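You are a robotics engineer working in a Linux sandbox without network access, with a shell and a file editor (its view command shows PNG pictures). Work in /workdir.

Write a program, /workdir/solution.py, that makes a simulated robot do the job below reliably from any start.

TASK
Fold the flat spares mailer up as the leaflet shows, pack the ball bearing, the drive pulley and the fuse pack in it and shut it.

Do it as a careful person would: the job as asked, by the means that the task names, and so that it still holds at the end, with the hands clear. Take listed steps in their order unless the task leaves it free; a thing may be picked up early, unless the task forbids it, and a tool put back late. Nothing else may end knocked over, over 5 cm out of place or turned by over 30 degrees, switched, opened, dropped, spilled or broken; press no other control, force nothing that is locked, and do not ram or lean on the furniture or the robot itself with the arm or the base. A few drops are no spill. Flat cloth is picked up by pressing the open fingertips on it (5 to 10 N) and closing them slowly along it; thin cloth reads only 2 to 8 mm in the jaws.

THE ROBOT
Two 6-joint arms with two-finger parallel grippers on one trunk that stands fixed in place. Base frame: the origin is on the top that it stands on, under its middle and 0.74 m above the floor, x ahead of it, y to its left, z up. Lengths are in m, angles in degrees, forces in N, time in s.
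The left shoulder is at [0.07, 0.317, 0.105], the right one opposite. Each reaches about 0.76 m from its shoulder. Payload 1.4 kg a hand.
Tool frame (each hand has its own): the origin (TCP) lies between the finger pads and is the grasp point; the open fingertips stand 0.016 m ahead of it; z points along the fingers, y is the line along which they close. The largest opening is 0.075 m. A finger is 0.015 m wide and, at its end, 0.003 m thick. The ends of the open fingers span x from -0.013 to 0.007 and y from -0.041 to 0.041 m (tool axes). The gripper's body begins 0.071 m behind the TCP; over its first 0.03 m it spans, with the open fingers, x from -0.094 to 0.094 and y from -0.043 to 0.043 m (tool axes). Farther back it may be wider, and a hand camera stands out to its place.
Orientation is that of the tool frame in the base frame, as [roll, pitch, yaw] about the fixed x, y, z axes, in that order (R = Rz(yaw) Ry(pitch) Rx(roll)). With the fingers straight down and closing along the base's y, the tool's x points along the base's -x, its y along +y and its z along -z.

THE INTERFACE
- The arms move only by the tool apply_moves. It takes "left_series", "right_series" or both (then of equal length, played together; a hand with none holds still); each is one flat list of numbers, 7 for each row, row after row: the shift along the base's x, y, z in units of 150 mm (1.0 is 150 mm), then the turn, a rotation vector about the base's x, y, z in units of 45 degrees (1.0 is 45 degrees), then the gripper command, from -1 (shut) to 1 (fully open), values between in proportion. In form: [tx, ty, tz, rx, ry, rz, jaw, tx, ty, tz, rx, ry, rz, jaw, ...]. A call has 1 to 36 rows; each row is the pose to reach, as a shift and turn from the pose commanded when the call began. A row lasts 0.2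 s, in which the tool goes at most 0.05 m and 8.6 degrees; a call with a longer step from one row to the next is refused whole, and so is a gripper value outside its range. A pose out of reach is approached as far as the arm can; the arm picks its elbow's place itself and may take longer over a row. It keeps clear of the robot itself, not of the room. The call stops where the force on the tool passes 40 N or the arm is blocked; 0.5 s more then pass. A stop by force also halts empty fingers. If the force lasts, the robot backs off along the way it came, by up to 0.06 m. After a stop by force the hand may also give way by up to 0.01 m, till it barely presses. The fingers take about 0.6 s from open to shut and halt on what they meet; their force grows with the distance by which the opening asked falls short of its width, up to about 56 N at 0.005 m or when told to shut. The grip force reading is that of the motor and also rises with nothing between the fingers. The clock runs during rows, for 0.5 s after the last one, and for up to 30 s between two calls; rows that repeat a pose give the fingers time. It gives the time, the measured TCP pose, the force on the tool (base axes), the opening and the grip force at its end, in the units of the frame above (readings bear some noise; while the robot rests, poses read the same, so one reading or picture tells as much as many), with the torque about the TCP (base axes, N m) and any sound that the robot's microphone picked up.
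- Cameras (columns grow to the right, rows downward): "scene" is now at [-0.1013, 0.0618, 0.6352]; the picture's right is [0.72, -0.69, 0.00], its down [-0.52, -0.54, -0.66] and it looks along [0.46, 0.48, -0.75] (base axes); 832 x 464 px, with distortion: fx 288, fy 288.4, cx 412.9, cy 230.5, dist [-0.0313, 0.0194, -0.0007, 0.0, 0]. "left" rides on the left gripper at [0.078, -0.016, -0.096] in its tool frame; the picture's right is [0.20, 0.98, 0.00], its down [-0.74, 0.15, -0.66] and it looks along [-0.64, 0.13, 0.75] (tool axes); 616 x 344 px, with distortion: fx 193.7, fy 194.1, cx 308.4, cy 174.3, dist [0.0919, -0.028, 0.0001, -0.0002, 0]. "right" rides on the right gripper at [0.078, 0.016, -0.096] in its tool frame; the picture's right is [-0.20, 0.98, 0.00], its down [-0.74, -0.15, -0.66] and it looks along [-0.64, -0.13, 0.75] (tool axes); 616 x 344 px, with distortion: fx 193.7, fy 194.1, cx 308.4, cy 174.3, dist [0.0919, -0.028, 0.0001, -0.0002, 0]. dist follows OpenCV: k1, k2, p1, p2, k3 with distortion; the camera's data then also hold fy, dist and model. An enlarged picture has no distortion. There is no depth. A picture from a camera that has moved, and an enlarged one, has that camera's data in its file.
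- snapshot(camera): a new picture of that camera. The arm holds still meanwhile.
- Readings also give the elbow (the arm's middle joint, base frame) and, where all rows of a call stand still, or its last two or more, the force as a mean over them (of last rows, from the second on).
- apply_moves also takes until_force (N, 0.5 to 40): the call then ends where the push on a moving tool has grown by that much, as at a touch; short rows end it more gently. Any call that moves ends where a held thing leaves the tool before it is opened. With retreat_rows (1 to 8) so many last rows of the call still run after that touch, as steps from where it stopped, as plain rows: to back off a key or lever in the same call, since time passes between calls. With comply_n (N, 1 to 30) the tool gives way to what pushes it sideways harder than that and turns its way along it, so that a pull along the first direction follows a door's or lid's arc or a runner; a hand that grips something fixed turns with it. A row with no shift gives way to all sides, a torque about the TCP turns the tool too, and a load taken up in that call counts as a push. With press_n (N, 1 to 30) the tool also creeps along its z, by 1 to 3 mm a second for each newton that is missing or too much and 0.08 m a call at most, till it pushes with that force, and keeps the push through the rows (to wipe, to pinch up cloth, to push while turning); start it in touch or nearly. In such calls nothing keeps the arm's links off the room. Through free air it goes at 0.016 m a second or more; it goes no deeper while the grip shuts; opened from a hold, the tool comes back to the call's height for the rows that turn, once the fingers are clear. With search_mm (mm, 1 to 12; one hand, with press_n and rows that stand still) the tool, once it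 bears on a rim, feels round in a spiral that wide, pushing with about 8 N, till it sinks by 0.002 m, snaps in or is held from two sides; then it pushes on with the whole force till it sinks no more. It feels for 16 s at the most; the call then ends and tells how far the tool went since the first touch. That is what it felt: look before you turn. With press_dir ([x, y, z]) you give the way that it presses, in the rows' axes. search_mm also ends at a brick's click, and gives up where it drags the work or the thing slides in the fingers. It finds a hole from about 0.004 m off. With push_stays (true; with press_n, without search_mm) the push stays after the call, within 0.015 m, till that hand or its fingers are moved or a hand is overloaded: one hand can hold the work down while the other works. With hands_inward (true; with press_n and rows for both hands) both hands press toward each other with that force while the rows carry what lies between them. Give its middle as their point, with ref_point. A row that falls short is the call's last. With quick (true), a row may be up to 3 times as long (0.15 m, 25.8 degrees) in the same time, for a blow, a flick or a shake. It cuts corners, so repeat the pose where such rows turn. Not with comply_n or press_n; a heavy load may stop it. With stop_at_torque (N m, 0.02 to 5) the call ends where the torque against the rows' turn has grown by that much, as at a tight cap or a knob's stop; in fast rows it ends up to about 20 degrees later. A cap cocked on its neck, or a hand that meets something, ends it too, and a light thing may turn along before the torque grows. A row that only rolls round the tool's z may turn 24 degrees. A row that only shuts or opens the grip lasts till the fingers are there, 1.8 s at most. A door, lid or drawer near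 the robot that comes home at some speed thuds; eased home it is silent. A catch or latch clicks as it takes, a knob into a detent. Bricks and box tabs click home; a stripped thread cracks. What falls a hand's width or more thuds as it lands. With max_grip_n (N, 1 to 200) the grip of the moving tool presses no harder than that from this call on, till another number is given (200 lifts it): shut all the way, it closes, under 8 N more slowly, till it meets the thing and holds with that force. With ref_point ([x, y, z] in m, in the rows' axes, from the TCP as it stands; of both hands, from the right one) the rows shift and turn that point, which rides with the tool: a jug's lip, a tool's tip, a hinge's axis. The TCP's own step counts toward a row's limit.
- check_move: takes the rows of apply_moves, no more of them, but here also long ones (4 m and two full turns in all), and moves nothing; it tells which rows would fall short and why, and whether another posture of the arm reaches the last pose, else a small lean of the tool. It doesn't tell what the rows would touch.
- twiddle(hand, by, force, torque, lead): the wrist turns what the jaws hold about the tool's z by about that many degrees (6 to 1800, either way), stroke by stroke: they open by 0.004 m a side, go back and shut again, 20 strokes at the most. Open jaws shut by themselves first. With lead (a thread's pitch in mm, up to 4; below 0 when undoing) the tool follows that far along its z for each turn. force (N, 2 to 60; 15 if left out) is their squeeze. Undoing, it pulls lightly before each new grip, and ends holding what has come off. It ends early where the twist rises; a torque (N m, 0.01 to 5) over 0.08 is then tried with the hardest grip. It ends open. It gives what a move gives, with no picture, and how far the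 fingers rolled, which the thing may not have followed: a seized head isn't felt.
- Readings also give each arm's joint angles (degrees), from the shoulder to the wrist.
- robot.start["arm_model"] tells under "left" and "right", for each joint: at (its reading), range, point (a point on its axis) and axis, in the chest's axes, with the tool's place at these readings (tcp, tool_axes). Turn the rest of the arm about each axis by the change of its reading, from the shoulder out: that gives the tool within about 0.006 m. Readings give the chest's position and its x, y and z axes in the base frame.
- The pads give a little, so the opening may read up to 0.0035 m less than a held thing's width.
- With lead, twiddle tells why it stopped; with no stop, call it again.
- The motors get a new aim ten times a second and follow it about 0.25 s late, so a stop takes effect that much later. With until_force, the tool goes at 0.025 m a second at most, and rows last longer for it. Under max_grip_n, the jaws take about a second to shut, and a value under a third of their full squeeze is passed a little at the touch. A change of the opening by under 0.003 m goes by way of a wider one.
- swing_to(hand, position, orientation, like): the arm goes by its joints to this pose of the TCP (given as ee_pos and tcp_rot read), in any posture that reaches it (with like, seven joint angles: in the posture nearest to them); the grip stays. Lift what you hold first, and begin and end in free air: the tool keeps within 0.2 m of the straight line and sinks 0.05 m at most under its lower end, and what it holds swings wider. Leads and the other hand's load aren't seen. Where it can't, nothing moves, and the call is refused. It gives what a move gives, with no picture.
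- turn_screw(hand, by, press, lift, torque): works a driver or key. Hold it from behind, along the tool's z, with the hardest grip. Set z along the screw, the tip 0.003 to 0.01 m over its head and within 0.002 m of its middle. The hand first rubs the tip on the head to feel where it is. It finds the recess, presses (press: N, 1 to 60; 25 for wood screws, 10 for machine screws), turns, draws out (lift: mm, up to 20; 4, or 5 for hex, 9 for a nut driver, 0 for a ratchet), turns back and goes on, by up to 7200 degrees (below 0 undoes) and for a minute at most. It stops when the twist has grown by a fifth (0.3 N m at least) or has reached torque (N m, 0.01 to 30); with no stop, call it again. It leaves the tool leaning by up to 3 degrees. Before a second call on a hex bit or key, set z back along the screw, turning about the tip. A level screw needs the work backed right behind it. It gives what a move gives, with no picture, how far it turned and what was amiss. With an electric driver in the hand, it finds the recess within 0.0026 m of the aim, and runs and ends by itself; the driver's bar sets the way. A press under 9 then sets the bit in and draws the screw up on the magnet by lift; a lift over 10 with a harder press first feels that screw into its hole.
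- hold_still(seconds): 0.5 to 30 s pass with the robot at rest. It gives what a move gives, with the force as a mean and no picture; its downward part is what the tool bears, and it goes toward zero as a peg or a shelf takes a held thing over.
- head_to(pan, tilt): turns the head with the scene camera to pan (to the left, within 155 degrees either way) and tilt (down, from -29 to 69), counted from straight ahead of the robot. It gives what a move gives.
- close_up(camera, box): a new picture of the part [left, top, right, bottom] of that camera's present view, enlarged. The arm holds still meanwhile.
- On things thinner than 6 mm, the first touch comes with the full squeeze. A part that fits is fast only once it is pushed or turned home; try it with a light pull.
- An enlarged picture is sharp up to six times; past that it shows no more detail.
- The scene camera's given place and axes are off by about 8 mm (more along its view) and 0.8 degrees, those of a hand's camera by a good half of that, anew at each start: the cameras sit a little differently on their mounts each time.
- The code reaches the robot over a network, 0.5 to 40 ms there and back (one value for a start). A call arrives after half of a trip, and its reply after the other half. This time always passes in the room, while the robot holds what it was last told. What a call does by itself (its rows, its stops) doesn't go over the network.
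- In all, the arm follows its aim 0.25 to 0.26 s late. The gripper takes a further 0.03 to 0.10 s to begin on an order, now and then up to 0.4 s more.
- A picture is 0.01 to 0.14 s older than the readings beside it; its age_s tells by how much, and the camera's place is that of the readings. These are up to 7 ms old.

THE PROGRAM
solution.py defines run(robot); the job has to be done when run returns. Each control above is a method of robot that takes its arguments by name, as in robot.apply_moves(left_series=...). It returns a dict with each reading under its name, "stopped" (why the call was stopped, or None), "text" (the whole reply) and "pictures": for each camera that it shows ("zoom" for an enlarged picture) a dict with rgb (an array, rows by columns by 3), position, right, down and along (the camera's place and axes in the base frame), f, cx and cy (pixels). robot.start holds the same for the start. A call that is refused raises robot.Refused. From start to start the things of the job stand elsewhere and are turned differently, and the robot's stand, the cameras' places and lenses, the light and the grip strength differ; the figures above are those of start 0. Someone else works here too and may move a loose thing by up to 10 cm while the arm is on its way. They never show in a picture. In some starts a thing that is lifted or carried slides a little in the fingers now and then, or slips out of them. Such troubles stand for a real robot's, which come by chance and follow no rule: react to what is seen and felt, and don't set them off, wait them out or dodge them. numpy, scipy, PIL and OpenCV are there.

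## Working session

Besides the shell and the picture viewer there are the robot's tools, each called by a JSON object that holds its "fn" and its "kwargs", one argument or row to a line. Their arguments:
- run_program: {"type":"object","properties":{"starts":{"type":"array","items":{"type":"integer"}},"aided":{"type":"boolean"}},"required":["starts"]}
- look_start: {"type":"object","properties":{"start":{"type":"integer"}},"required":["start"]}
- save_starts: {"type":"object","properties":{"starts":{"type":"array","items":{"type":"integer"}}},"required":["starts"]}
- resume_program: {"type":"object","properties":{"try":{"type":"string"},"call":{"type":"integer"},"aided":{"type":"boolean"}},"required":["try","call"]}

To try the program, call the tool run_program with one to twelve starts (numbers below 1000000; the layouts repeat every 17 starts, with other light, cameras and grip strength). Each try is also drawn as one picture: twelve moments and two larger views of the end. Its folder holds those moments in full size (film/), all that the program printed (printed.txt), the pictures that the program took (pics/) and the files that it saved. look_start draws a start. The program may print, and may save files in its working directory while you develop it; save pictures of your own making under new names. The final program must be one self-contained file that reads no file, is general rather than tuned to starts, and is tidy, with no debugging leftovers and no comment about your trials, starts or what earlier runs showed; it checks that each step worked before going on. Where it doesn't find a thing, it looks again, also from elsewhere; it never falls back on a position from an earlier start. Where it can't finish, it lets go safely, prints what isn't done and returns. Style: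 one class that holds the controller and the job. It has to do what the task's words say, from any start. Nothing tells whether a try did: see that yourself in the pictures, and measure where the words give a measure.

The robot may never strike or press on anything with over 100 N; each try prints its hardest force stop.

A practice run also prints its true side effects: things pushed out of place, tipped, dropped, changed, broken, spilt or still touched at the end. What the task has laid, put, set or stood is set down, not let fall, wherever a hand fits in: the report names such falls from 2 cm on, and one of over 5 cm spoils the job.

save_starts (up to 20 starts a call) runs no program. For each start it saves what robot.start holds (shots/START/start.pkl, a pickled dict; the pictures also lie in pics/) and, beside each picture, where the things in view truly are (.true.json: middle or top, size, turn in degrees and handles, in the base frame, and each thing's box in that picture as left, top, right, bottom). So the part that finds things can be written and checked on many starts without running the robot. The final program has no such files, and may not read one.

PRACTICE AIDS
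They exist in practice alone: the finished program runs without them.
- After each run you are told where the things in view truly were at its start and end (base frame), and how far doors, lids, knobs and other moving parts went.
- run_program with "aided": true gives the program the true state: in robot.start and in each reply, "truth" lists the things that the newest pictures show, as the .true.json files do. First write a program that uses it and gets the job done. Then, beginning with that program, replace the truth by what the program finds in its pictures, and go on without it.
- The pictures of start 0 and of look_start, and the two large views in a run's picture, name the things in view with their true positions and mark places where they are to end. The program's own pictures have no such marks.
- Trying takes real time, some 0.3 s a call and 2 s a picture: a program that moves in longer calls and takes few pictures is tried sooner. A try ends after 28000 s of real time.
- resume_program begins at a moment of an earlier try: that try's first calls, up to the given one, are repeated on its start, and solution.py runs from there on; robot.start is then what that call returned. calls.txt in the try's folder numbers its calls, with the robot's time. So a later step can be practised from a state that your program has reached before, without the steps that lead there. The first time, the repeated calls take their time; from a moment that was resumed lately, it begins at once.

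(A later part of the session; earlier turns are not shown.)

```bash
cd /workdir && cat dev/final.py && python3 dev/final.py && wc solution.py src/*.py
```

```text
# builds the final solution.py
import glob,re
s=''.join(open(f).read() for f in sorted(glob.glob('/workdir/src/[a-y]_*.py')))
s=''.join(l for l in s.splitlines(True) if '# DEV' not in l)
s=re.sub(r'(\S)\n(    # -----)',r'\1\n\n\2',s)
s=s.rstrip('\n')+'\n\n\ndef run(robot):\n    MailerJob(robot).work()\n'
assert not re.search(r'self\.(say|note|again|WATCH|T|tie|compare|drawmap)\b',s)
compile(s,'solution.py','exec');open('/workdir/solution.py','w').write(s);print(len(s.splitlines()),'lines',max(map(len,s.splitlines())))
1808 lines 127
  1808  11210  94125 solution.py
   347   2154  15861 src/a_head.py
   115    812   6522 src/a_track.py
    99    665   5089 src/a_view.py
   386   2302  20509 src/b_ctrl.py
   206   1321  11541 src/c_bench.py
   126    742   6508 src/c_blank.py
   323   2257  18813 src/d_fold.py
   244   1200  11541 src/f_job.py
  3654  22663 190509 total
```

```bash
cd /workdir && (python3 -m pyflakes solution.py 2>&1 | head -20); cat > dev/lint.py <<'E'
import ast,re,sys,builtins
s=open('/workdir/solution.py').read();t=ast.parse(s)
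words=re.findall(r'[A-Za-z_][A-Za-z_0-9]*',s)
from collections import Counter
c=Counter(words)
for n in ast.walk(t):
    if isinstance(n,(ast.FunctionDef,ast.ClassDef)) and c[n.name]<2 and n.name not in('run','__init__'):print('unused def',n.name,n.lineno)
for n in t.body:
    if isinstance(n,ast.Assign):
        for x in ast.walk(n.targets[0]):
            if isinstance(x,ast.Name) and c[x.id]<2:print('unused const',x.id)
    if isinstance(n,(ast.Import,ast.ImportFrom)):
        for a in n.names:
            if c[(a.asname or a.name).split('.')[0]]<2:print('unused import',a.name)
# unused locals / params, undefined names
glob={x.id for n in t.body if isinstance(n,ast.Assign) for x in ast.walk(n.targets[0]) if isinstance(x,ast.Name)}|{n.name for n in t.body if isinstance(n,(ast.FunctionDef,ast.ClassDef))}|{(a.asname or a.name) for n in t.body if isinstance(n,(ast.Import,ast.ImportFrom)) for a in n.names}|set(dir(builtins))
def top_funcs():
    for n in t.body:
        if isinstance(n,ast.FunctionDef):yield n
        if isinstance(n,ast.ClassDef):
            for m in n.body:
                if isinstance(m,ast.FunctionDef):yield m
for f in top_funcs():
    st=set();ld=set()
    for x in ast.walk(f):
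        if isinstance(x,ast.Name):(st if isinstance(x.ctx,ast.Store) else ld).add(x.id)
        if isinstance(x,ast.arg):st.add(x.arg)
        if isinstance(x,ast.FunctionDef) and x is not f:st.add(x.name)
        if isinstance(x,ast.ExceptHandler) and x.name:st.add(x.name)
    for v in st-ld-{'self','_'}:print('unused local',f.name,v)
    for v in ld-st-glob:print('UNDEFINED',f.name,v)
attrs=Counter(re.findall(r'self\.(\w+)',s));defs={n.name for n in ast.walk(t) if isinstance(n,ast.FunctionDef)}
stored={x.attr for x in ast.walk(t) if isinstance(x,ast.Attribute) and isinstance(x.ctx,ast.Store)}
for a,k in attrs.items():
    if a not in defs and a not in stored:print('NO ATTR',a)
    if a not in defs and k<2:print('attr once',a)
E
python3 dev/lint.py; sed -n 1,570p solution.py
```

```text
python3.13: No module named pyflakes
unused local insist tries
unused local shut tries
"""Folds the spares mailer, packs the three parts and shuts it.

Lengths are in mm, angles in degrees, forces in N. The box frame has its origin
on the bench under the middle of the base panel, x to the mailer's right and
y toward the lid. A hand's pose is that of the point between its fingertips.
"""
import re
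from contextlib import suppress
from itertools import zip_longest

import cv2
import numpy as np
from scipy.ndimage import find_objects, gaussian_filter, map_coordinates, maximum_filter
from scipy.optimize import least_squares
from scipy.spatial import ConvexHull
from scipy.spatial.transform import Rotation


def vec(*values):
    return np.array(values, float)


HANDS = ('left', 'right')
SIDE = {'left': -1, 'right': 1}
OTHER = {'left': 'right', 'right': 'left'}
ARM_BASE = {'left': vec(60, 300, 105), 'right': vec(60, -300, 105)}
REST_SPOT = {hand: base + (185, 0, 0) for hand, base in ARM_BASE.items()}
JOINT_MIN = vec(-148, -88, 2, -88, -88, -118)
JOINT_MAX = vec(148, 118, 175, 88, 88, 118)
JOINT_STIFFNESS = vec(80, 80, 80, 10, 10, 10) * 1e3      # N mm / rad
# How far a joint lags behind its command, going down and going up.
JOINT_LAG = np.array([(-0.42, -0.92, -1.06, -0.83, -0.8, -0.83), (0.36, 0.83, 0.74, 0.63, 0.85, 0.65)])
JOINT_PLAY = vec(0.21, 0.03, 0.02, 0.07, 0.12, 0.05)
LINK_FLEX = 0.08                                        # give beyond the motors, as a share of theirs
FLANGE_TO_TOOL = np.array([[0, 0, 1.], [0, 1, 0], [-1, 0, 0]])
WRIST_TO_TIP = vec(182.3, 0, -44)
LINKS = [(2, (20, 0, 0)), (1, (0, 0, 264)), (1, (245, 0, 60)), (1, (74, 0, 0)), (2, (0, 0, 0)), (0, WRIST_TO_TIP)]
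HAND_WEIGHT, HAND_CENTRE = vec(0, 0, -10), vec(-44, 0, -110)
TCP_TO_TIP = vec(0, 0, 16)
OPEN = 75.0
GRIP_POINT = vec(-3, 0, 0)
# Spread of an arm's errors: joint zeros, base shift and tilt, camera shift and tilt.
ERROR_SPREAD = vec(2, 2, 2, 4, 3, 3, 12, 12, 12, 1, 1, 1, 4, 4, 4, .5, .5, .5)

CARD = 3.2
HALF_OUTLINE = [(33, -168.4), (34.6, -171.2), (66, -171.2), (67.6, -168.4), (86.2, -168.4),
                (86.2, -124.7), (128, -124.7), (138.1, -105.5), (138.1, -66), (139.7, -66),
                (139.7, 66), (138.1, 66), (138.1, 100.3), (128, 119.6), (95.3, 119.6),
                (94.5, 123.9), (103, 129.3), (112, 140.5), (127.2, 166.3), (127.2, 222.3),
                (87.8, 237.7), (87.5, 245.2), (82.4, 245.2), (70.5, 285)]
OUTLINE = np.array([(x, y, CARD) for x, y in HALF_OUTLINE]
                   + [(-x, y, CARD) for x, y in HALF_OUTLINE[::-1]])
CUTOUTS = [np.array([(side * x, y, CARD) for x, y in ((x0, y0), (x0, y1), (x1, y1), (x1, y0))][::side])
           for x0, x1, y0, y1 in ((32, 69, -65.2, -60.9), (93.2, 95.3, -117, -69), (91.6, 95.3, 69, 117))
           for side in (1, -1)]
# Each panel's parent, a point on its crease in the flat blank, and the heading from crease to panel.
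CREASES = {'front': ('base', 0, -69.1, -90), 'top': ('front', 0, -117.2, -90), 'inner': ('top', 0, -123.9, -90),
           'back': ('base', 0, 69.1, 90), 'lid': ('back', 0, 117.2, 90), 'flap': ('lid', 0, 245.2, 90),
           'left side': ('base', -91.5, 0, 180), 'right side': ('base', 91.5, 0, 0),
           'left wing': ('lid', -87, 180, 180), 'right wing': ('lid', 87, 180, 0),
           'left front ear': ('left side', -117, -65.7, -90), 'right front ear': ('right side', 117, -65.7, -90),
           'left back ear': ('left side', -117, 65.7, 90), 'right back ear': ('right side', 117, 65.7, 90)}
# Panel outlines, anticlockwise: the right halves of those in the middle, and those on the right.
MIDDLE_PANELS = {'base': [(91.5, -69.1), (91.5, 69.1)], 'front': [(93.2, -117.2), (93.2, -69.1)],
                 'top': [(89.1, -123.9), (89.1, -117.2)], 'inner': [*HALF_OUTLINE[:5], (86.2, -123.9)],
                 'back': [(91.6, 69.1), (91.6, 117.2)], 'lid': [(87.5, 117.2), (87.5, 245.2)],
                 'flap': [(82.4, 245.2), (70.5, 285)]}
RIGHT_PANELS = {'side': [(91.5, -66), (139.7, -66), (139.7, 66), (91.5, 66)],
                'wing': [(87.5, 122.8), *HALF_OUTLINE[15:21]],
                'front ear': [(95.3, -124.7), (128, -124.7), (138.1, -105.5), (138.1, -66), (95.3, -66)],
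                'back ear': [(95.3, 66), (138.1, 66), (138.1, 100.3), (128, 119.6), (95.3, 119.6)]}
PANELS = {**{name: half + [(-x, y) for x, y in half[::-1]] for name, half in MIDDLE_PANELS.items()},
          **{f'{hand} {name}': [(side * x, y) for x, y in corners[::side]]
             for name, corners in RIGHT_PANELS.items() for hand, side in SIDE.items()}}
STANDING_SIDES = {hand + ' side': (55, 95) for hand in HANDS}
BLANK_MIDDLE = vec(0, 57, 0)
WORK_SPOT = vec(280, 15, -90)       # x, y, yaw: both hands reach it and the head sees into the box
# Where something stands at the far right of that spot, each step has its own to get past it.
TIGHT_SPOTS = {'blank': (247, 114, -91), 'right back ear': (222, 95, -80), 'right front ear': (260, 80, -81),
               'left back ear': (240, 70, -81), 'left front ear': (240, 70, -81), 'front': (255, 88, -74),
               'back': (222, 80, -78), 'wings up': (175, 20, -90), 'wings over': (190, 60, -82), 'tray': (220, 30, -82)}
HEAD_POSE = dict(pan=10.0, tilt=58.0)
# x, y, z in the box frame, then turn, lean and heading of the lean
CALIBRATION_POSES = [(120, 0, 70, 50, 15, 60), (100, -50, 70, -15, 10, 60), (120, -20, 80, 0, 35, 90),
                     (150, 50, 70, 25, 50, 90), (140, 60, 120, 60, 40, 80), (130, 110, 100, 90, 20, 45),
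                     (120, 170, 90, 120, 25, 70), (120, 50, 50, 125, 15, 80)]


class Failed(Exception):
    """A step of the job could not be done."""


# ---------------------------------------------------------------- geometry

def norm(v):
    return np.linalg.norm(v, axis=-1)


def unit(v):
    return v / (norm(v)[..., None] + 1e-12)


def wrap(angle):
    return (angle + 180) % 360 - 180


def heading(v):
    return np.degrees(np.arctan2(v[1], v[0]))


def rot(x=0.0, y=0.0, z=0.0):
    """Rotation matrix of a rotation vector."""
    return cv2.Rodrigues(np.radians(vec(x, y, z)))[0]


def rotvec(matrix):
    return np.degrees(Rotation.from_matrix(matrix[:3, :3]).as_rotvec())


def frame(origin=(0, 0, 0), axes=np.eye(3)):
    pose = np.eye(4)
    pose[:3, :3], pose[:3, 3] = axes, origin
    return pose


def nudge(six):
    return frame(six[:3], rot(*six[3:6]))


def flat_frame(place):
    return frame((place[0], place[1], 0), rot(z=place[2]))


def apply(pose, points):
    return np.asarray(points, float) @ pose[:3, :3].T + pose[:3, 3]


def between(a, b):
    """The nudge that takes pose a to pose b."""
    step = np.linalg.inv(a) @ b
    return np.append(step[:3, 3], rotvec(step))


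def pointing(turn=0.0, lean=0.0, toward=0.0):
    """Tool axes: fingers down and turned about the vertical, then leant to point toward a heading."""
    return rot(z=toward) @ rot(y=-lean) @ rot(z=turn - toward) @ np.diag([-1.0, 1, -1])


def folding(panel, angles):
    """Takes a panel's points from the flat blank to where they are with the creases at these angles."""
    if panel == 'base':
        return np.eye(4)
    parent, x, y, outward = CREASES[panel]
    pivot, axis = vec(x, y, CARD / 2), rot(z=outward) @ (0, -1, 0)
    return folding(parent, angles) @ frame(pivot, rot(*angles[panel] * axis)) @ frame(-pivot)


def along_polygon(corners, step):
    """Points spread along a closed polygon, with the polygon's direction at each."""
    points, directions = [], []
    for a, b in zip(corners, np.roll(corners, -1, 0)):
        count = int(norm(b - a) / step)
        points += [a + (b - a) * (i + 0.5) / count for i in range(count)]
        directions += [unit(b - a)] * count
    return np.array(points), np.array(directions)


def arm_chain(hand, q):
    """A point on each joint's axis, the axes, and the nominal fingertip pose at joint angles q."""
    point, axes, pivots, spindles = ARM_BASE[hand], np.eye(3), [], []
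    for angle, (spindle, link) in zip(q - (0, 0, 90, 0, 0, 0), LINKS):
        pivots.append(point)
        spindles.append(axes[:, spindle])
        axes = axes @ rot(*angle * np.eye(3)[spindle])
        point = point + axes @ link
    return np.array(pivots), np.array(spindles), frame(point, axes @ FLANGE_TO_TOOL)


def forward(hand, q):
    return arm_chain(hand, q)[2]


def tcp_pose(hand, q):
    return forward(hand, q.clip(JOINT_MIN + 0.2, JOINT_MAX - 0.2)) @ frame(-TCP_TO_TIP)


def inverse(hand, pose):
    """Nominal joint angles of a fingertip pose; out of reach, the elbow comes out below its range."""
    axes = pose[:3, :3] @ FLANGE_TO_TOOL.T
    wrist = pose[:3, 3] - axes @ WRIST_TO_TIP - ARM_BASE[hand]
    m = rot(z=-heading(wrist)) @ axes
    pitch = np.arctan2(-m[2, 0], m[0, 0])
    out, up = norm(wrist[:2]) - 20 - 74 * np.cos(pitch), wrist[2] + 74 * np.sin(pitch)
    a, b, d = 264, np.hypot(245, 60), np.hypot(out, up)
    shoulder = np.arctan2(out, up) - np.arccos(np.clip((a * a + d * d - b * b) / (2 * a * d), -1, 1))
    elbow = np.pi - np.arccos(np.clip((a * a + b * b - d * d) / (2 * a * b), -1, 1)) + np.arctan2(60, 245)
    if d > a + b - 3:
        elbow = 0.0
    return np.append(heading(wrist), np.degrees([
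        shoulder, elbow, pitch - shoulder - elbow + np.pi / 2,
        np.arcsin(np.clip(m[1, 0], -1, 1)), np.arctan2(-m[1, 2], m[1, 1])]))


def joint_margin(q):
    return min((q - JOINT_MIN).min(), (JOINT_MAX - q).min())


def levers(hand, q, at):
    """How the tool point `at` moves for a radian of each joint."""
    pivots, spindles, pose = arm_chain(hand, q)
    return np.cross(spindles, apply(pose, at) - pivots)


def deflection(hand, q, force, at):
    """How far the motors give under a force at the tool point `at`."""
    return np.degrees(levers(hand, q, at) @ force / JOINT_STIFFNESS)


def sag(hand, q):
    """How far the links bend, unseen by the motors, under the hand's weight."""
    return LINK_FLEX * deflection(hand, q, HAND_WEIGHT, HAND_CENTRE)


def base_shift(hand, errors):
    return frame(ARM_BASE[hand]) @ nudge(errors[6:12]) @ frame(-ARM_BASE[hand])


def arm_pose(hand, q, errors, play=0.0):
    """Fingertip pose of an arm with these errors; `play` tells which way each motor bears."""
    return base_shift(hand, errors) @ forward(hand, q + errors[:6] + sag(hand, q) - JOINT_PLAY * play)


# ---------------------------------------------------------------- pictures

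def project(view, points, pose=None):
    """Pixels of points in a view; those behind the camera land far outside the picture."""
    local = apply(np.linalg.inv(view['pose'] if pose is None else pose), points)
    xy = local[..., :2] / np.maximum(local[..., 2:], 1e-3)
    r2 = np.minimum((xy ** 2).sum(-1, keepdims=True), 3.2)
    return view['centre'] + view['focal'] * xy * (1 + view['dist'][0] * r2 + view['dist'][1] * r2 ** 2)


def in_picture(view, pixels, border=4):
    return ((pixels > border) & (pixels < vec(*view['rgb'].shape[1::-1]) - 1 - border)).all(-1)


def sample(image, pixels):
    return map_coordinates(image, [pixels[..., 1], pixels[..., 0]], order=1, mode='nearest')


def edge_normals(view, points, directions, pose=None):
    """Pixels of edge points and their normals, outward for an anticlockwise outline seen from above."""
    pixels = project(view, points, pose)
    tangents = unit(project(view, points + directions, pose) - pixels)
    return pixels, tangents[:, ::-1] * (-1, 1)


def steepest_drop(image, pixels, normals, reach):
    """Where the image falls most along each normal, and by how much."""
    offsets = np.arange(-reach - 2, reach + 2.01, 0.25)
    values = sample(image, pixels[:, None] + offsets[:, None] * normals[:, None])
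    drops = values[:, :-8] - values[:, 8:]
    return pixels + offsets[4:-4][drops.argmax(1), None] * normals, drops.max(1)


def fit_outline(view, camera_in_box, spread, reaches):
    """Fits the flat blank's outline over the unknowns of camera_in_box(unknowns).

    Gives the unknowns, their covariance and the number of outline points that match.
    """
    points, directions = map(np.vstack, zip(*[along_polygon(cut, 4) for cut in [OUTLINE, *CUTOUTS]]))
    brown = cv2.GaussianBlur(view['rgb'][..., 0] - view['rgb'][..., 2], (0, 0), 0.8)
    grey = view['rgb'].mean(-1)
    x = np.zeros(len(spread))
    for reach in reaches:
        pixels, normals = edge_normals(view, points, directions, camera_in_box(x))
        edges, drops = steepest_drop(brown, pixels, normals, reach)
        good = (drops > 12) & in_picture(view, pixels)
        good &= sample(grey, edges + 5 * normals) > 0.5 * sample(grey, edges - 4 * normals)
        spacing = norm(project(view, points + directions, camera_in_box(x)) - pixels)
        normals *= np.sqrt(spacing.clip(0, 1))[:, None]

        def misfit(x):
            gaps = (project(view, points[good], camera_in_box(x)) - edges[good]) * normals[good]
            return np.append(gaps.sum(1), 0.3 * x / spread)

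        fit = least_squares(misfit, x, loss='cauchy', f_scale=reach / 6, x_scale=spread, max_nfev=15)
        x = fit.x
    covariance = np.linalg.inv(3 * fit.jac.T @ fit.jac + np.diag(spread ** -2.0))
    return x, covariance, int((abs(fit.fun[:-len(x)]) < 0.8).sum())


MAP_STEP = 4.0
MAP_GRID = np.stack(np.meshgrid(np.arange(-200, 760, MAP_STEP), np.arange(-860, 860, MAP_STEP)), -1)


def to_map(points):
    return np.round((np.asarray(points)[..., :2] - MAP_GRID[0, 0]) / MAP_STEP).astype(np.int32)


def plan_view(view, grid, height):
    """The picture laid onto a level grid of points, black where it doesn't reach."""
    pixels = project(view, np.dstack([grid, np.full(grid.shape[:2], height)])).astype(np.float32)
    return cv2.remap(view['rgb'], pixels.clip(-9, 9999), None, cv2.INTER_LINEAR)


def search_blank(view):
    """Rough place of the flat blank: where its outline best parts brown from not brown."""
    plan = plan_view(view, MAP_GRID, CARD)
    seen = plan.sum(-1) > 0
    brown = np.log((plan[..., :2].min(-1) + 20) / (plan[..., 2] + 20))
    brown = np.where(seen, brown - np.percentile(brown[seen], 25), 0.1).clip(0, 0.35).astype(np.float32)
    best = (-np.inf, None)
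    for yaw in range(-180, 180, 4):
        corners = ((OUTLINE - BLANK_MIDDLE) @ rot(z=yaw).T)[:, :2] / MAP_STEP + 70
        shape = cv2.fillPoly(np.zeros((141, 141), np.float32), [np.round(corners).astype(np.int32)], 1)
        score = cv2.filter2D(brown, -1, 1.03 * shape - cv2.GaussianBlur(shape, (0, 0), 3),
                             borderType=cv2.BORDER_REPLICATE)
        if score.max() > best[0]:
            middle = MAP_GRID.reshape(-1, 2)[score.argmax()]
            best = (score.max(), vec(*(middle - (rot(z=yaw) @ BLANK_MIDDLE)[:2]), yaw))
    return best[1]


def find_fingertips(view, mount, opening):
    """Tool points and pixels of the two fingertips' corners in a hand camera's picture."""
    light = cv2.GaussianBlur(view['rgb'].max(-1), (0, 0), 0.7)
    found = []
    for side in (-1, 1):
        corner = vec(5, side * (opening / 2 + 1), 0)
        tip, root = project(view, [corner, corner + (-6, 6 * side, -42)], mount)
        way, length = unit(tip - root), norm(tip - root)
        across = way[::-1] * (-1, 1)
        u, v = np.meshgrid(np.linspace(-0.5, 0.5, 201) * length, np.linspace(0, 1.5, 301) * length)
        pixels = root + u[..., None] * across + v[..., None] * way
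        patch = sample(light, pixels)
        dark, bright = np.percentile(patch[:60], 15), np.median(patch[200:])
        _, labels = cv2.connectedComponents((patch < (dark + bright) / 2).astype(np.uint8))
        if bright < 1.6 * dark or not labels[0].any():
            continue
        rows, columns = np.nonzero(labels == np.bincount(labels[0])[1:].argmax() + 1)
        end = rows > rows.max() - 8
        if 100 < rows.max() < 295 and np.ptp(columns[end]) < 30:
            found.append((corner, pixels[rows.max(), int(round(columns[end].mean()))]))
    return found


def panel_edges(name):
    """Points and directions along a panel's cut edges, in the flat blank."""
    points, directions = along_polygon(np.array([(x, y, CARD / 2) for x, y in PANELS[name]]), 4)
    cut = np.ones(len(points), bool)
    for child, (parent, x, y, outward) in CREASES.items():
        if name in (child, parent):
            cut &= abs((points - (x, y, 0)) @ rot(z=outward)[:, 0]) > 0.8
    if name == 'base':
        return points, directions, cut, np.zeros(len(points), bool)
    _, x, y, outward = CREASES[name]
    return points, directions, cut, abs((points - (x, y, 0)) @ rot(z=outward)[:, 0]) < 0.8


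EDGES = {name: panel_edges(name) for name in PANELS}
HULLS = {name: ConvexHull(corners).equations for name, corners in PANELS.items()}


def mailer_edges(angles, eye, hide=True):
    """The mailer's edges as seen from `eye`, in the box frame: points, directions and which are in sight."""
    poses = {name: folding(name, angles) for name in PANELS}
    eyes = {name: (eye - pose[:3, 3]) @ pose[:3, :3] for name, pose in poses.items()}
    parts = []
    for name, (points, directions, cut, crease) in EDGES.items():
        outward, angle = directions @ rot(z=90), angles.get(name, 0)
        shows_cut = ((eyes[name] - points) * outward).sum(1, keepdims=True) > 0
        face = np.where(shows_cut | crease[:, None], 0, vec(0, 0, np.sign(eyes[name][2]) * CARD / 2))
        shows_crease = (name in MIDDLE_PANELS and angle > 30
                        and min(unit(eyes[panel])[2] for panel in (name, CREASES[name][0])) < -0.3)
        parts.append((apply(poses[name], points + face), directions @ poses[name][:3, :3].T,
                      cut | crease & shows_crease, np.full(len(points), name)))
    points, directions, seen, owners = map(np.concatenate, zip(*parts))
    for name, pose in poses.items() if hide else ():
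        local = (points - pose[:3, 3]) @ pose[:3, :3]
        depth = (CARD / 2 - local[:, 2]) * np.sign(eyes[name][2])
        crossing = local + (eyes[name] - local) * (depth / (abs(depth) + abs(eyes[name][2])))[:, None]
        inside = (crossing[:, :2] @ HULLS[name][:, :2].T + HULLS[name][:, 2]).max(1) < 0
        seen &= ~(inside & (depth > 0.3) & (owners != name))
    return points, directions, seen


def edge_maps(view):
    """How clearly the picture shows an edge, from 0 to 1, for eight headings of its normal."""
    light = np.log(cv2.GaussianBlur(view['rgb'], (0, 0), 1) + 25)
    light = np.dstack([light.mean(-1), 1.5 * (light[..., 0] - light[..., 2])])
    down, right = np.gradient(light, axis=(0, 1))
    power = np.array([cv2.GaussianBlur(((right * np.cos(a) + down * np.sin(a)) ** 2).sum(-1), (0, 0), 1.3)
                      for a in np.arange(8) * np.pi / 8])
    return (power / (power + max(10 * np.median(power), 3e-4))).astype(np.float32), power


def normal_bins(normals):
    return np.round(np.arctan2(normals[:, 1], normals[:, 0]) * 8 / np.pi).astype(int) % 8


def fit_mailer(view, place, angles, ranges, slide=36):
    """Fits the part-folded mailer's place and creases to a picture.

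    The creases in `ranges` are searched between their bounds, the others are only trimmed. Gives
    the weight of the evidence, the share of the edges that the picture bears out, the place and the angles.
    """
    sharp, power = edge_maps(view)
    ridges = sharp * power / (maximum_filter(power, (1, 7, 7)) + 1e-9)
    size = vec(*sharp.shape[:0:-1]) - 1

    def edges_in_view(place, angles):
        camera = np.linalg.inv(flat_frame(place)) @ view['pose']
        points, directions, seen = mailer_edges(angles, camera[:3, 3])
        pixels, normals = edge_normals(view, points, directions, camera)
        weights = seen * in_picture(view, pixels) * norm(project(view, points + directions, camera) - pixels)
        return points, pixels, normals, weights

    def support(pixels, normals, weights):
        columns, rows = np.moveaxis(np.round(pixels.clip(0, size)).astype(int), -1, 0)
        return (soft[normal_bins(normals), rows, columns] - 0.2) @ weights

    def best_place(place, angles, slide, step):
        points, _, normals, weights = edges_in_view(place, angles)
        used, steps = weights > 0, np.arange(-slide, slide + 0.1, step)
        shifts = np.array([(x, y, 0) for x in steps for y in steps])
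        scores = np.array([support(project(view, apply(flat_frame(place + (0, 0, turn)), points[used])
                                           + shifts[:, None]), normals[used], weights[used]) for turn in steps / 2.5])
        turn, shift = np.unravel_index(scores.argmax(), scores.shape)
        return place + shifts[shift] + (0, 0, steps[turn] / 2.5)

    angles = {**angles, **{name: np.clip(angles[name], *bounds) for name, bounds in ranges.items()}}
    for reach, step in ((slide, 4), (6, 1.5)):
        soft = gaussian_filter(ridges, (0, 0.6 * step, 0.6 * step))
        place = best_place(place, angles, reach, step)
        for name, (low, high) in ranges.items():
            angles[name] = max(np.arange(low, high + 0.1, 2.5),
                               key=lambda angle: support(*edges_in_view(place, {**angles, name: angle})[1:]))

    first = x = np.append(place, list(angles.values()))
    spread = np.append((20, 20, 10), [4 + np.ptp(ranges.get(name, 0)) / 5 for name in angles])
    for reach in (6, 4, 3):
        _, pixels, normals, weights = edges_in_view(x[:3], dict(zip(angles, x[3:])))
        offsets = np.arange(-reach, reach + 0.1, 0.25)
        line = pixels[:, None] + offsets[:, None] * normals[:, None]
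        where = [normal_bins(normals)[:, None] + 0 * offsets, line[..., 1], line[..., 0]]
        peaks = map_coordinates(power, where, order=1).argmax(1)
        clear = map_coordinates(sharp, where, order=1).max(1)
        good = (weights > 0) & (clear > 0.35) & (abs(offsets[peaks]) < reach)
        edges = pixels + offsets[peaks, None] * normals
        eye = apply(np.linalg.inv(flat_frame(x)), view['pose'][:3, 3])

        def misfit(x):
            points = apply(flat_frame(x), mailer_edges(dict(zip(angles, x[3:])), eye, hide=False)[0])
            gaps = ((project(view, points) - edges) * normals).sum(1) * np.sqrt(weights) * clear
            return np.append(gaps[good], 2 * (x - first) / spread)

        x = least_squares(misfit, x, loss='soft_l1', x_scale=spread, max_nfev=4).x
    evidence = weights @ (clear * np.exp(-offsets[peaks] ** 2 / 8) - 0.45)
    return evidence, weights @ (clear > 0.4) / (weights.sum() + 1e-6), x[:3], dict(zip(angles, x[3:]))



def circle(radius, *heights):
    return np.array([rot(z=angle) @ (radius, 0, z) for z in heights for angle in range(0, 360, 15)])


MAST = vec(0, 0, 0), vec(-110, 0, 400)
HAND_BULK = [(94, 0, -110), (6, 52, -90), (6, -52, -90), (-94, 52, -90), (-94, -52, -90), (-44, 0, -240)]
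# Where the hands come down to the bench while they fold, in the box frame.
ELBOW_ROOM = np.array([(x, y, 0) for x, y in ((290, -35), (290, 115), (-290, 115), (-290, -35), (-140, -60), (-140, -170),
                                              (150, -170), (150, -60))])
PART_HEIGHT = 18.0
# For each part: two sums of log red, green and blue that both pass 1 on its colour, the
# coloured shape, its width in the jaws, and its place and the hand's turn in the box.
PARTS = {'ball bearing': dict(tint=[(3.5, -7, 3.5), (2.8, -2.8, 0)], width=47, slot=(-39, -19, 0),
                              shape=circle(19.5, PART_HEIGHT)),
         'drive pulley': dict(tint=[(-1.9, 0, 1.9), (0, -3.6, 3.6)], width=44, slot=(39, -17, 0),
                              shape=circle(22, 0, PART_HEIGHT)),
         'fuse pack': dict(tint=[(-4, 4, 0), (0, 4, -4)], width=40, slot=(0, 31, 90),
                           shape=np.vstack([circle(4, 2, PART_HEIGHT - 2) + (x, y, 0) for x in (-31, 31) for y in (-16, 16)]))}


def foot_room(hand, pose):
    """How far a hand and its camera keep from the foot of their own arm."""
    return norm((apply(pose, HAND_BULK) - ARM_BASE[hand])[:, :2]).min() - 60


def square_grid(middle, half, step):
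    steps = np.arange(-half, half + 0.1, step)
    return np.stack(np.meshgrid(steps, steps), -1) + middle[:2]


def find_part(view, name, grid, floor=0.0):
    """Fits a part's outline to each blob of its colour. Gives pairs of misfit and place, the best first."""
    part, eye, top = PARTS[name], view['pose'][:3, 3], floor + PART_HEIGHT
    colour = (np.log(plan_view(view, grid, top) + 12) @ np.transpose(part['tint'])).min(-1)
    ways, blobs, found = circle(1, 0)[:, :2].T, [], []
    for level in (0.6, 1, 1.5):
        coloured = cv2.GaussianBlur(colour, (0, 0), 0.8) > level
        joined = cv2.dilate(coloured.astype(np.uint8), np.ones((int(14 / norm(grid[0, 1] - grid[0, 0])),) * 2))
        labels = cv2.connectedComponents(joined)[1] * coloured
        blobs += [grid[window][labels[window] == i + 1] for i, window in enumerate(find_objects(labels))]
    for blob in blobs:
        extents = np.ptp(blob @ ways, axis=0)
        if extents.min() < 10 or not 24 < extents.max() < 130:
            continue

        def misfit(place):
            rays = apply(flat_frame(place), part['shape']) + (0, 0, floor) - eye
            return ((eye + rays * (top - eye[2]) / rays[:, 2:])[:, :2] @ ways).max(0) - (blob @ ways).max(0)

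        fit = min((least_squares(misfit, [*blob.mean(0), yaw], loss='soft_l1', max_nfev=15) for yaw in (0, 60, 120)),
                  key=lambda fit: fit.cost)
        found.append((np.sqrt((fit.fun ** 2).mean()), fit.x))
    return sorted(found, key=lambda pair: pair[0])


def arm_shadow(view, joints):
    """The part of the map that the arms and the mast hide from the head, or stand on."""
    rods = [(*MAST, 50)]
    for hand, q in joints.items():
        pivots, _, pose = arm_chain(hand, q)
        foot = ARM_BASE[hand] * (1, 1, 0)
        rods += [(foot - (15, 70, 0), foot - (15, -70, 0), 55), (foot, pivots[1], 60), (pivots[1], pivots[2], 60),
                 (pivots[2], pivots[3], 70), (pivots[3], pivots[4], 60), (pivots[4], apply(pose, (-44, 0, -90)), 80),
                 (pivots[4], apply(pose, (80, 0, -110)), 35), (pivots[4], pose[:3, 3], 55)]
    rays = unit(np.dstack([MAP_GRID, np.zeros(MAP_GRID.shape[:2])]) - view['pose'][:3, 3])
    hidden = np.zeros(rays.shape[:2], bool)
    for a, b, radius in rods:
        for ball in np.linspace(a, b, 9) - view['pose'][:3, 3]:
            hidden |= rays @ ball > np.sqrt(max(ball @ ball - radius ** 2, 0))
    return hidden


def footprint(*outlines):
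    mask = np.zeros(MAP_GRID.shape[:2], np.uint8)
    for outline in outlines:
        cv2.fillPoly(mask, [to_map(outline)], 1)
    return mask > 0


def on_map(values, points):
    return sample(values, to_map(np.atleast_2d(points))).min()


def distance_from(mask):
    return MAP_STEP * cv2.distanceTransform((~mask).astype(np.uint8), cv2.DIST_L2, 5)


def bare_bench(plans, rim):
    """Wide patches where any of the plans is smooth and of the colour that they show on `rim`."""
    logs = [np.log(cv2.GaussianBlur(plan, (0, 0), 1) + 12) for plan, _ in plans]
    usual = np.median(np.vstack([light[seen & rim] for light, (_, seen) in zip(logs, plans)]), 0)
    bare = np.zeros(rim.shape, bool)
    for light, (_, seen) in zip(logs, plans):
        off, slope = light - usual, np.hypot(*np.gradient(light.mean(-1)))
        bare |= seen & (np.ptp(off, axis=-1) < 0.16) & (abs(off.mean(-1)) < 0.6) & (slope < 0.035)
    _, labels, stats, _ = cv2.connectedComponentsWithStats((distance_from(~bare) > 14).astype(np.uint8))
    return bare & (distance_from((labels > 0) & (stats[labels, cv2.CC_STAT_AREA] > 500)) < 20)

class MailerJob:
    """The robot's controller and the job."""

    def __init__(self, robot):
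        self.robot = robot
        self.reading = robot.start
        self.errors = {hand: np.zeros(len(ERROR_SPREAD)) for hand in HANDS}
        self.sightings = {hand: [] for hand in HANDS}
        self.fingertips = {hand: [] for hand in HANDS}
```

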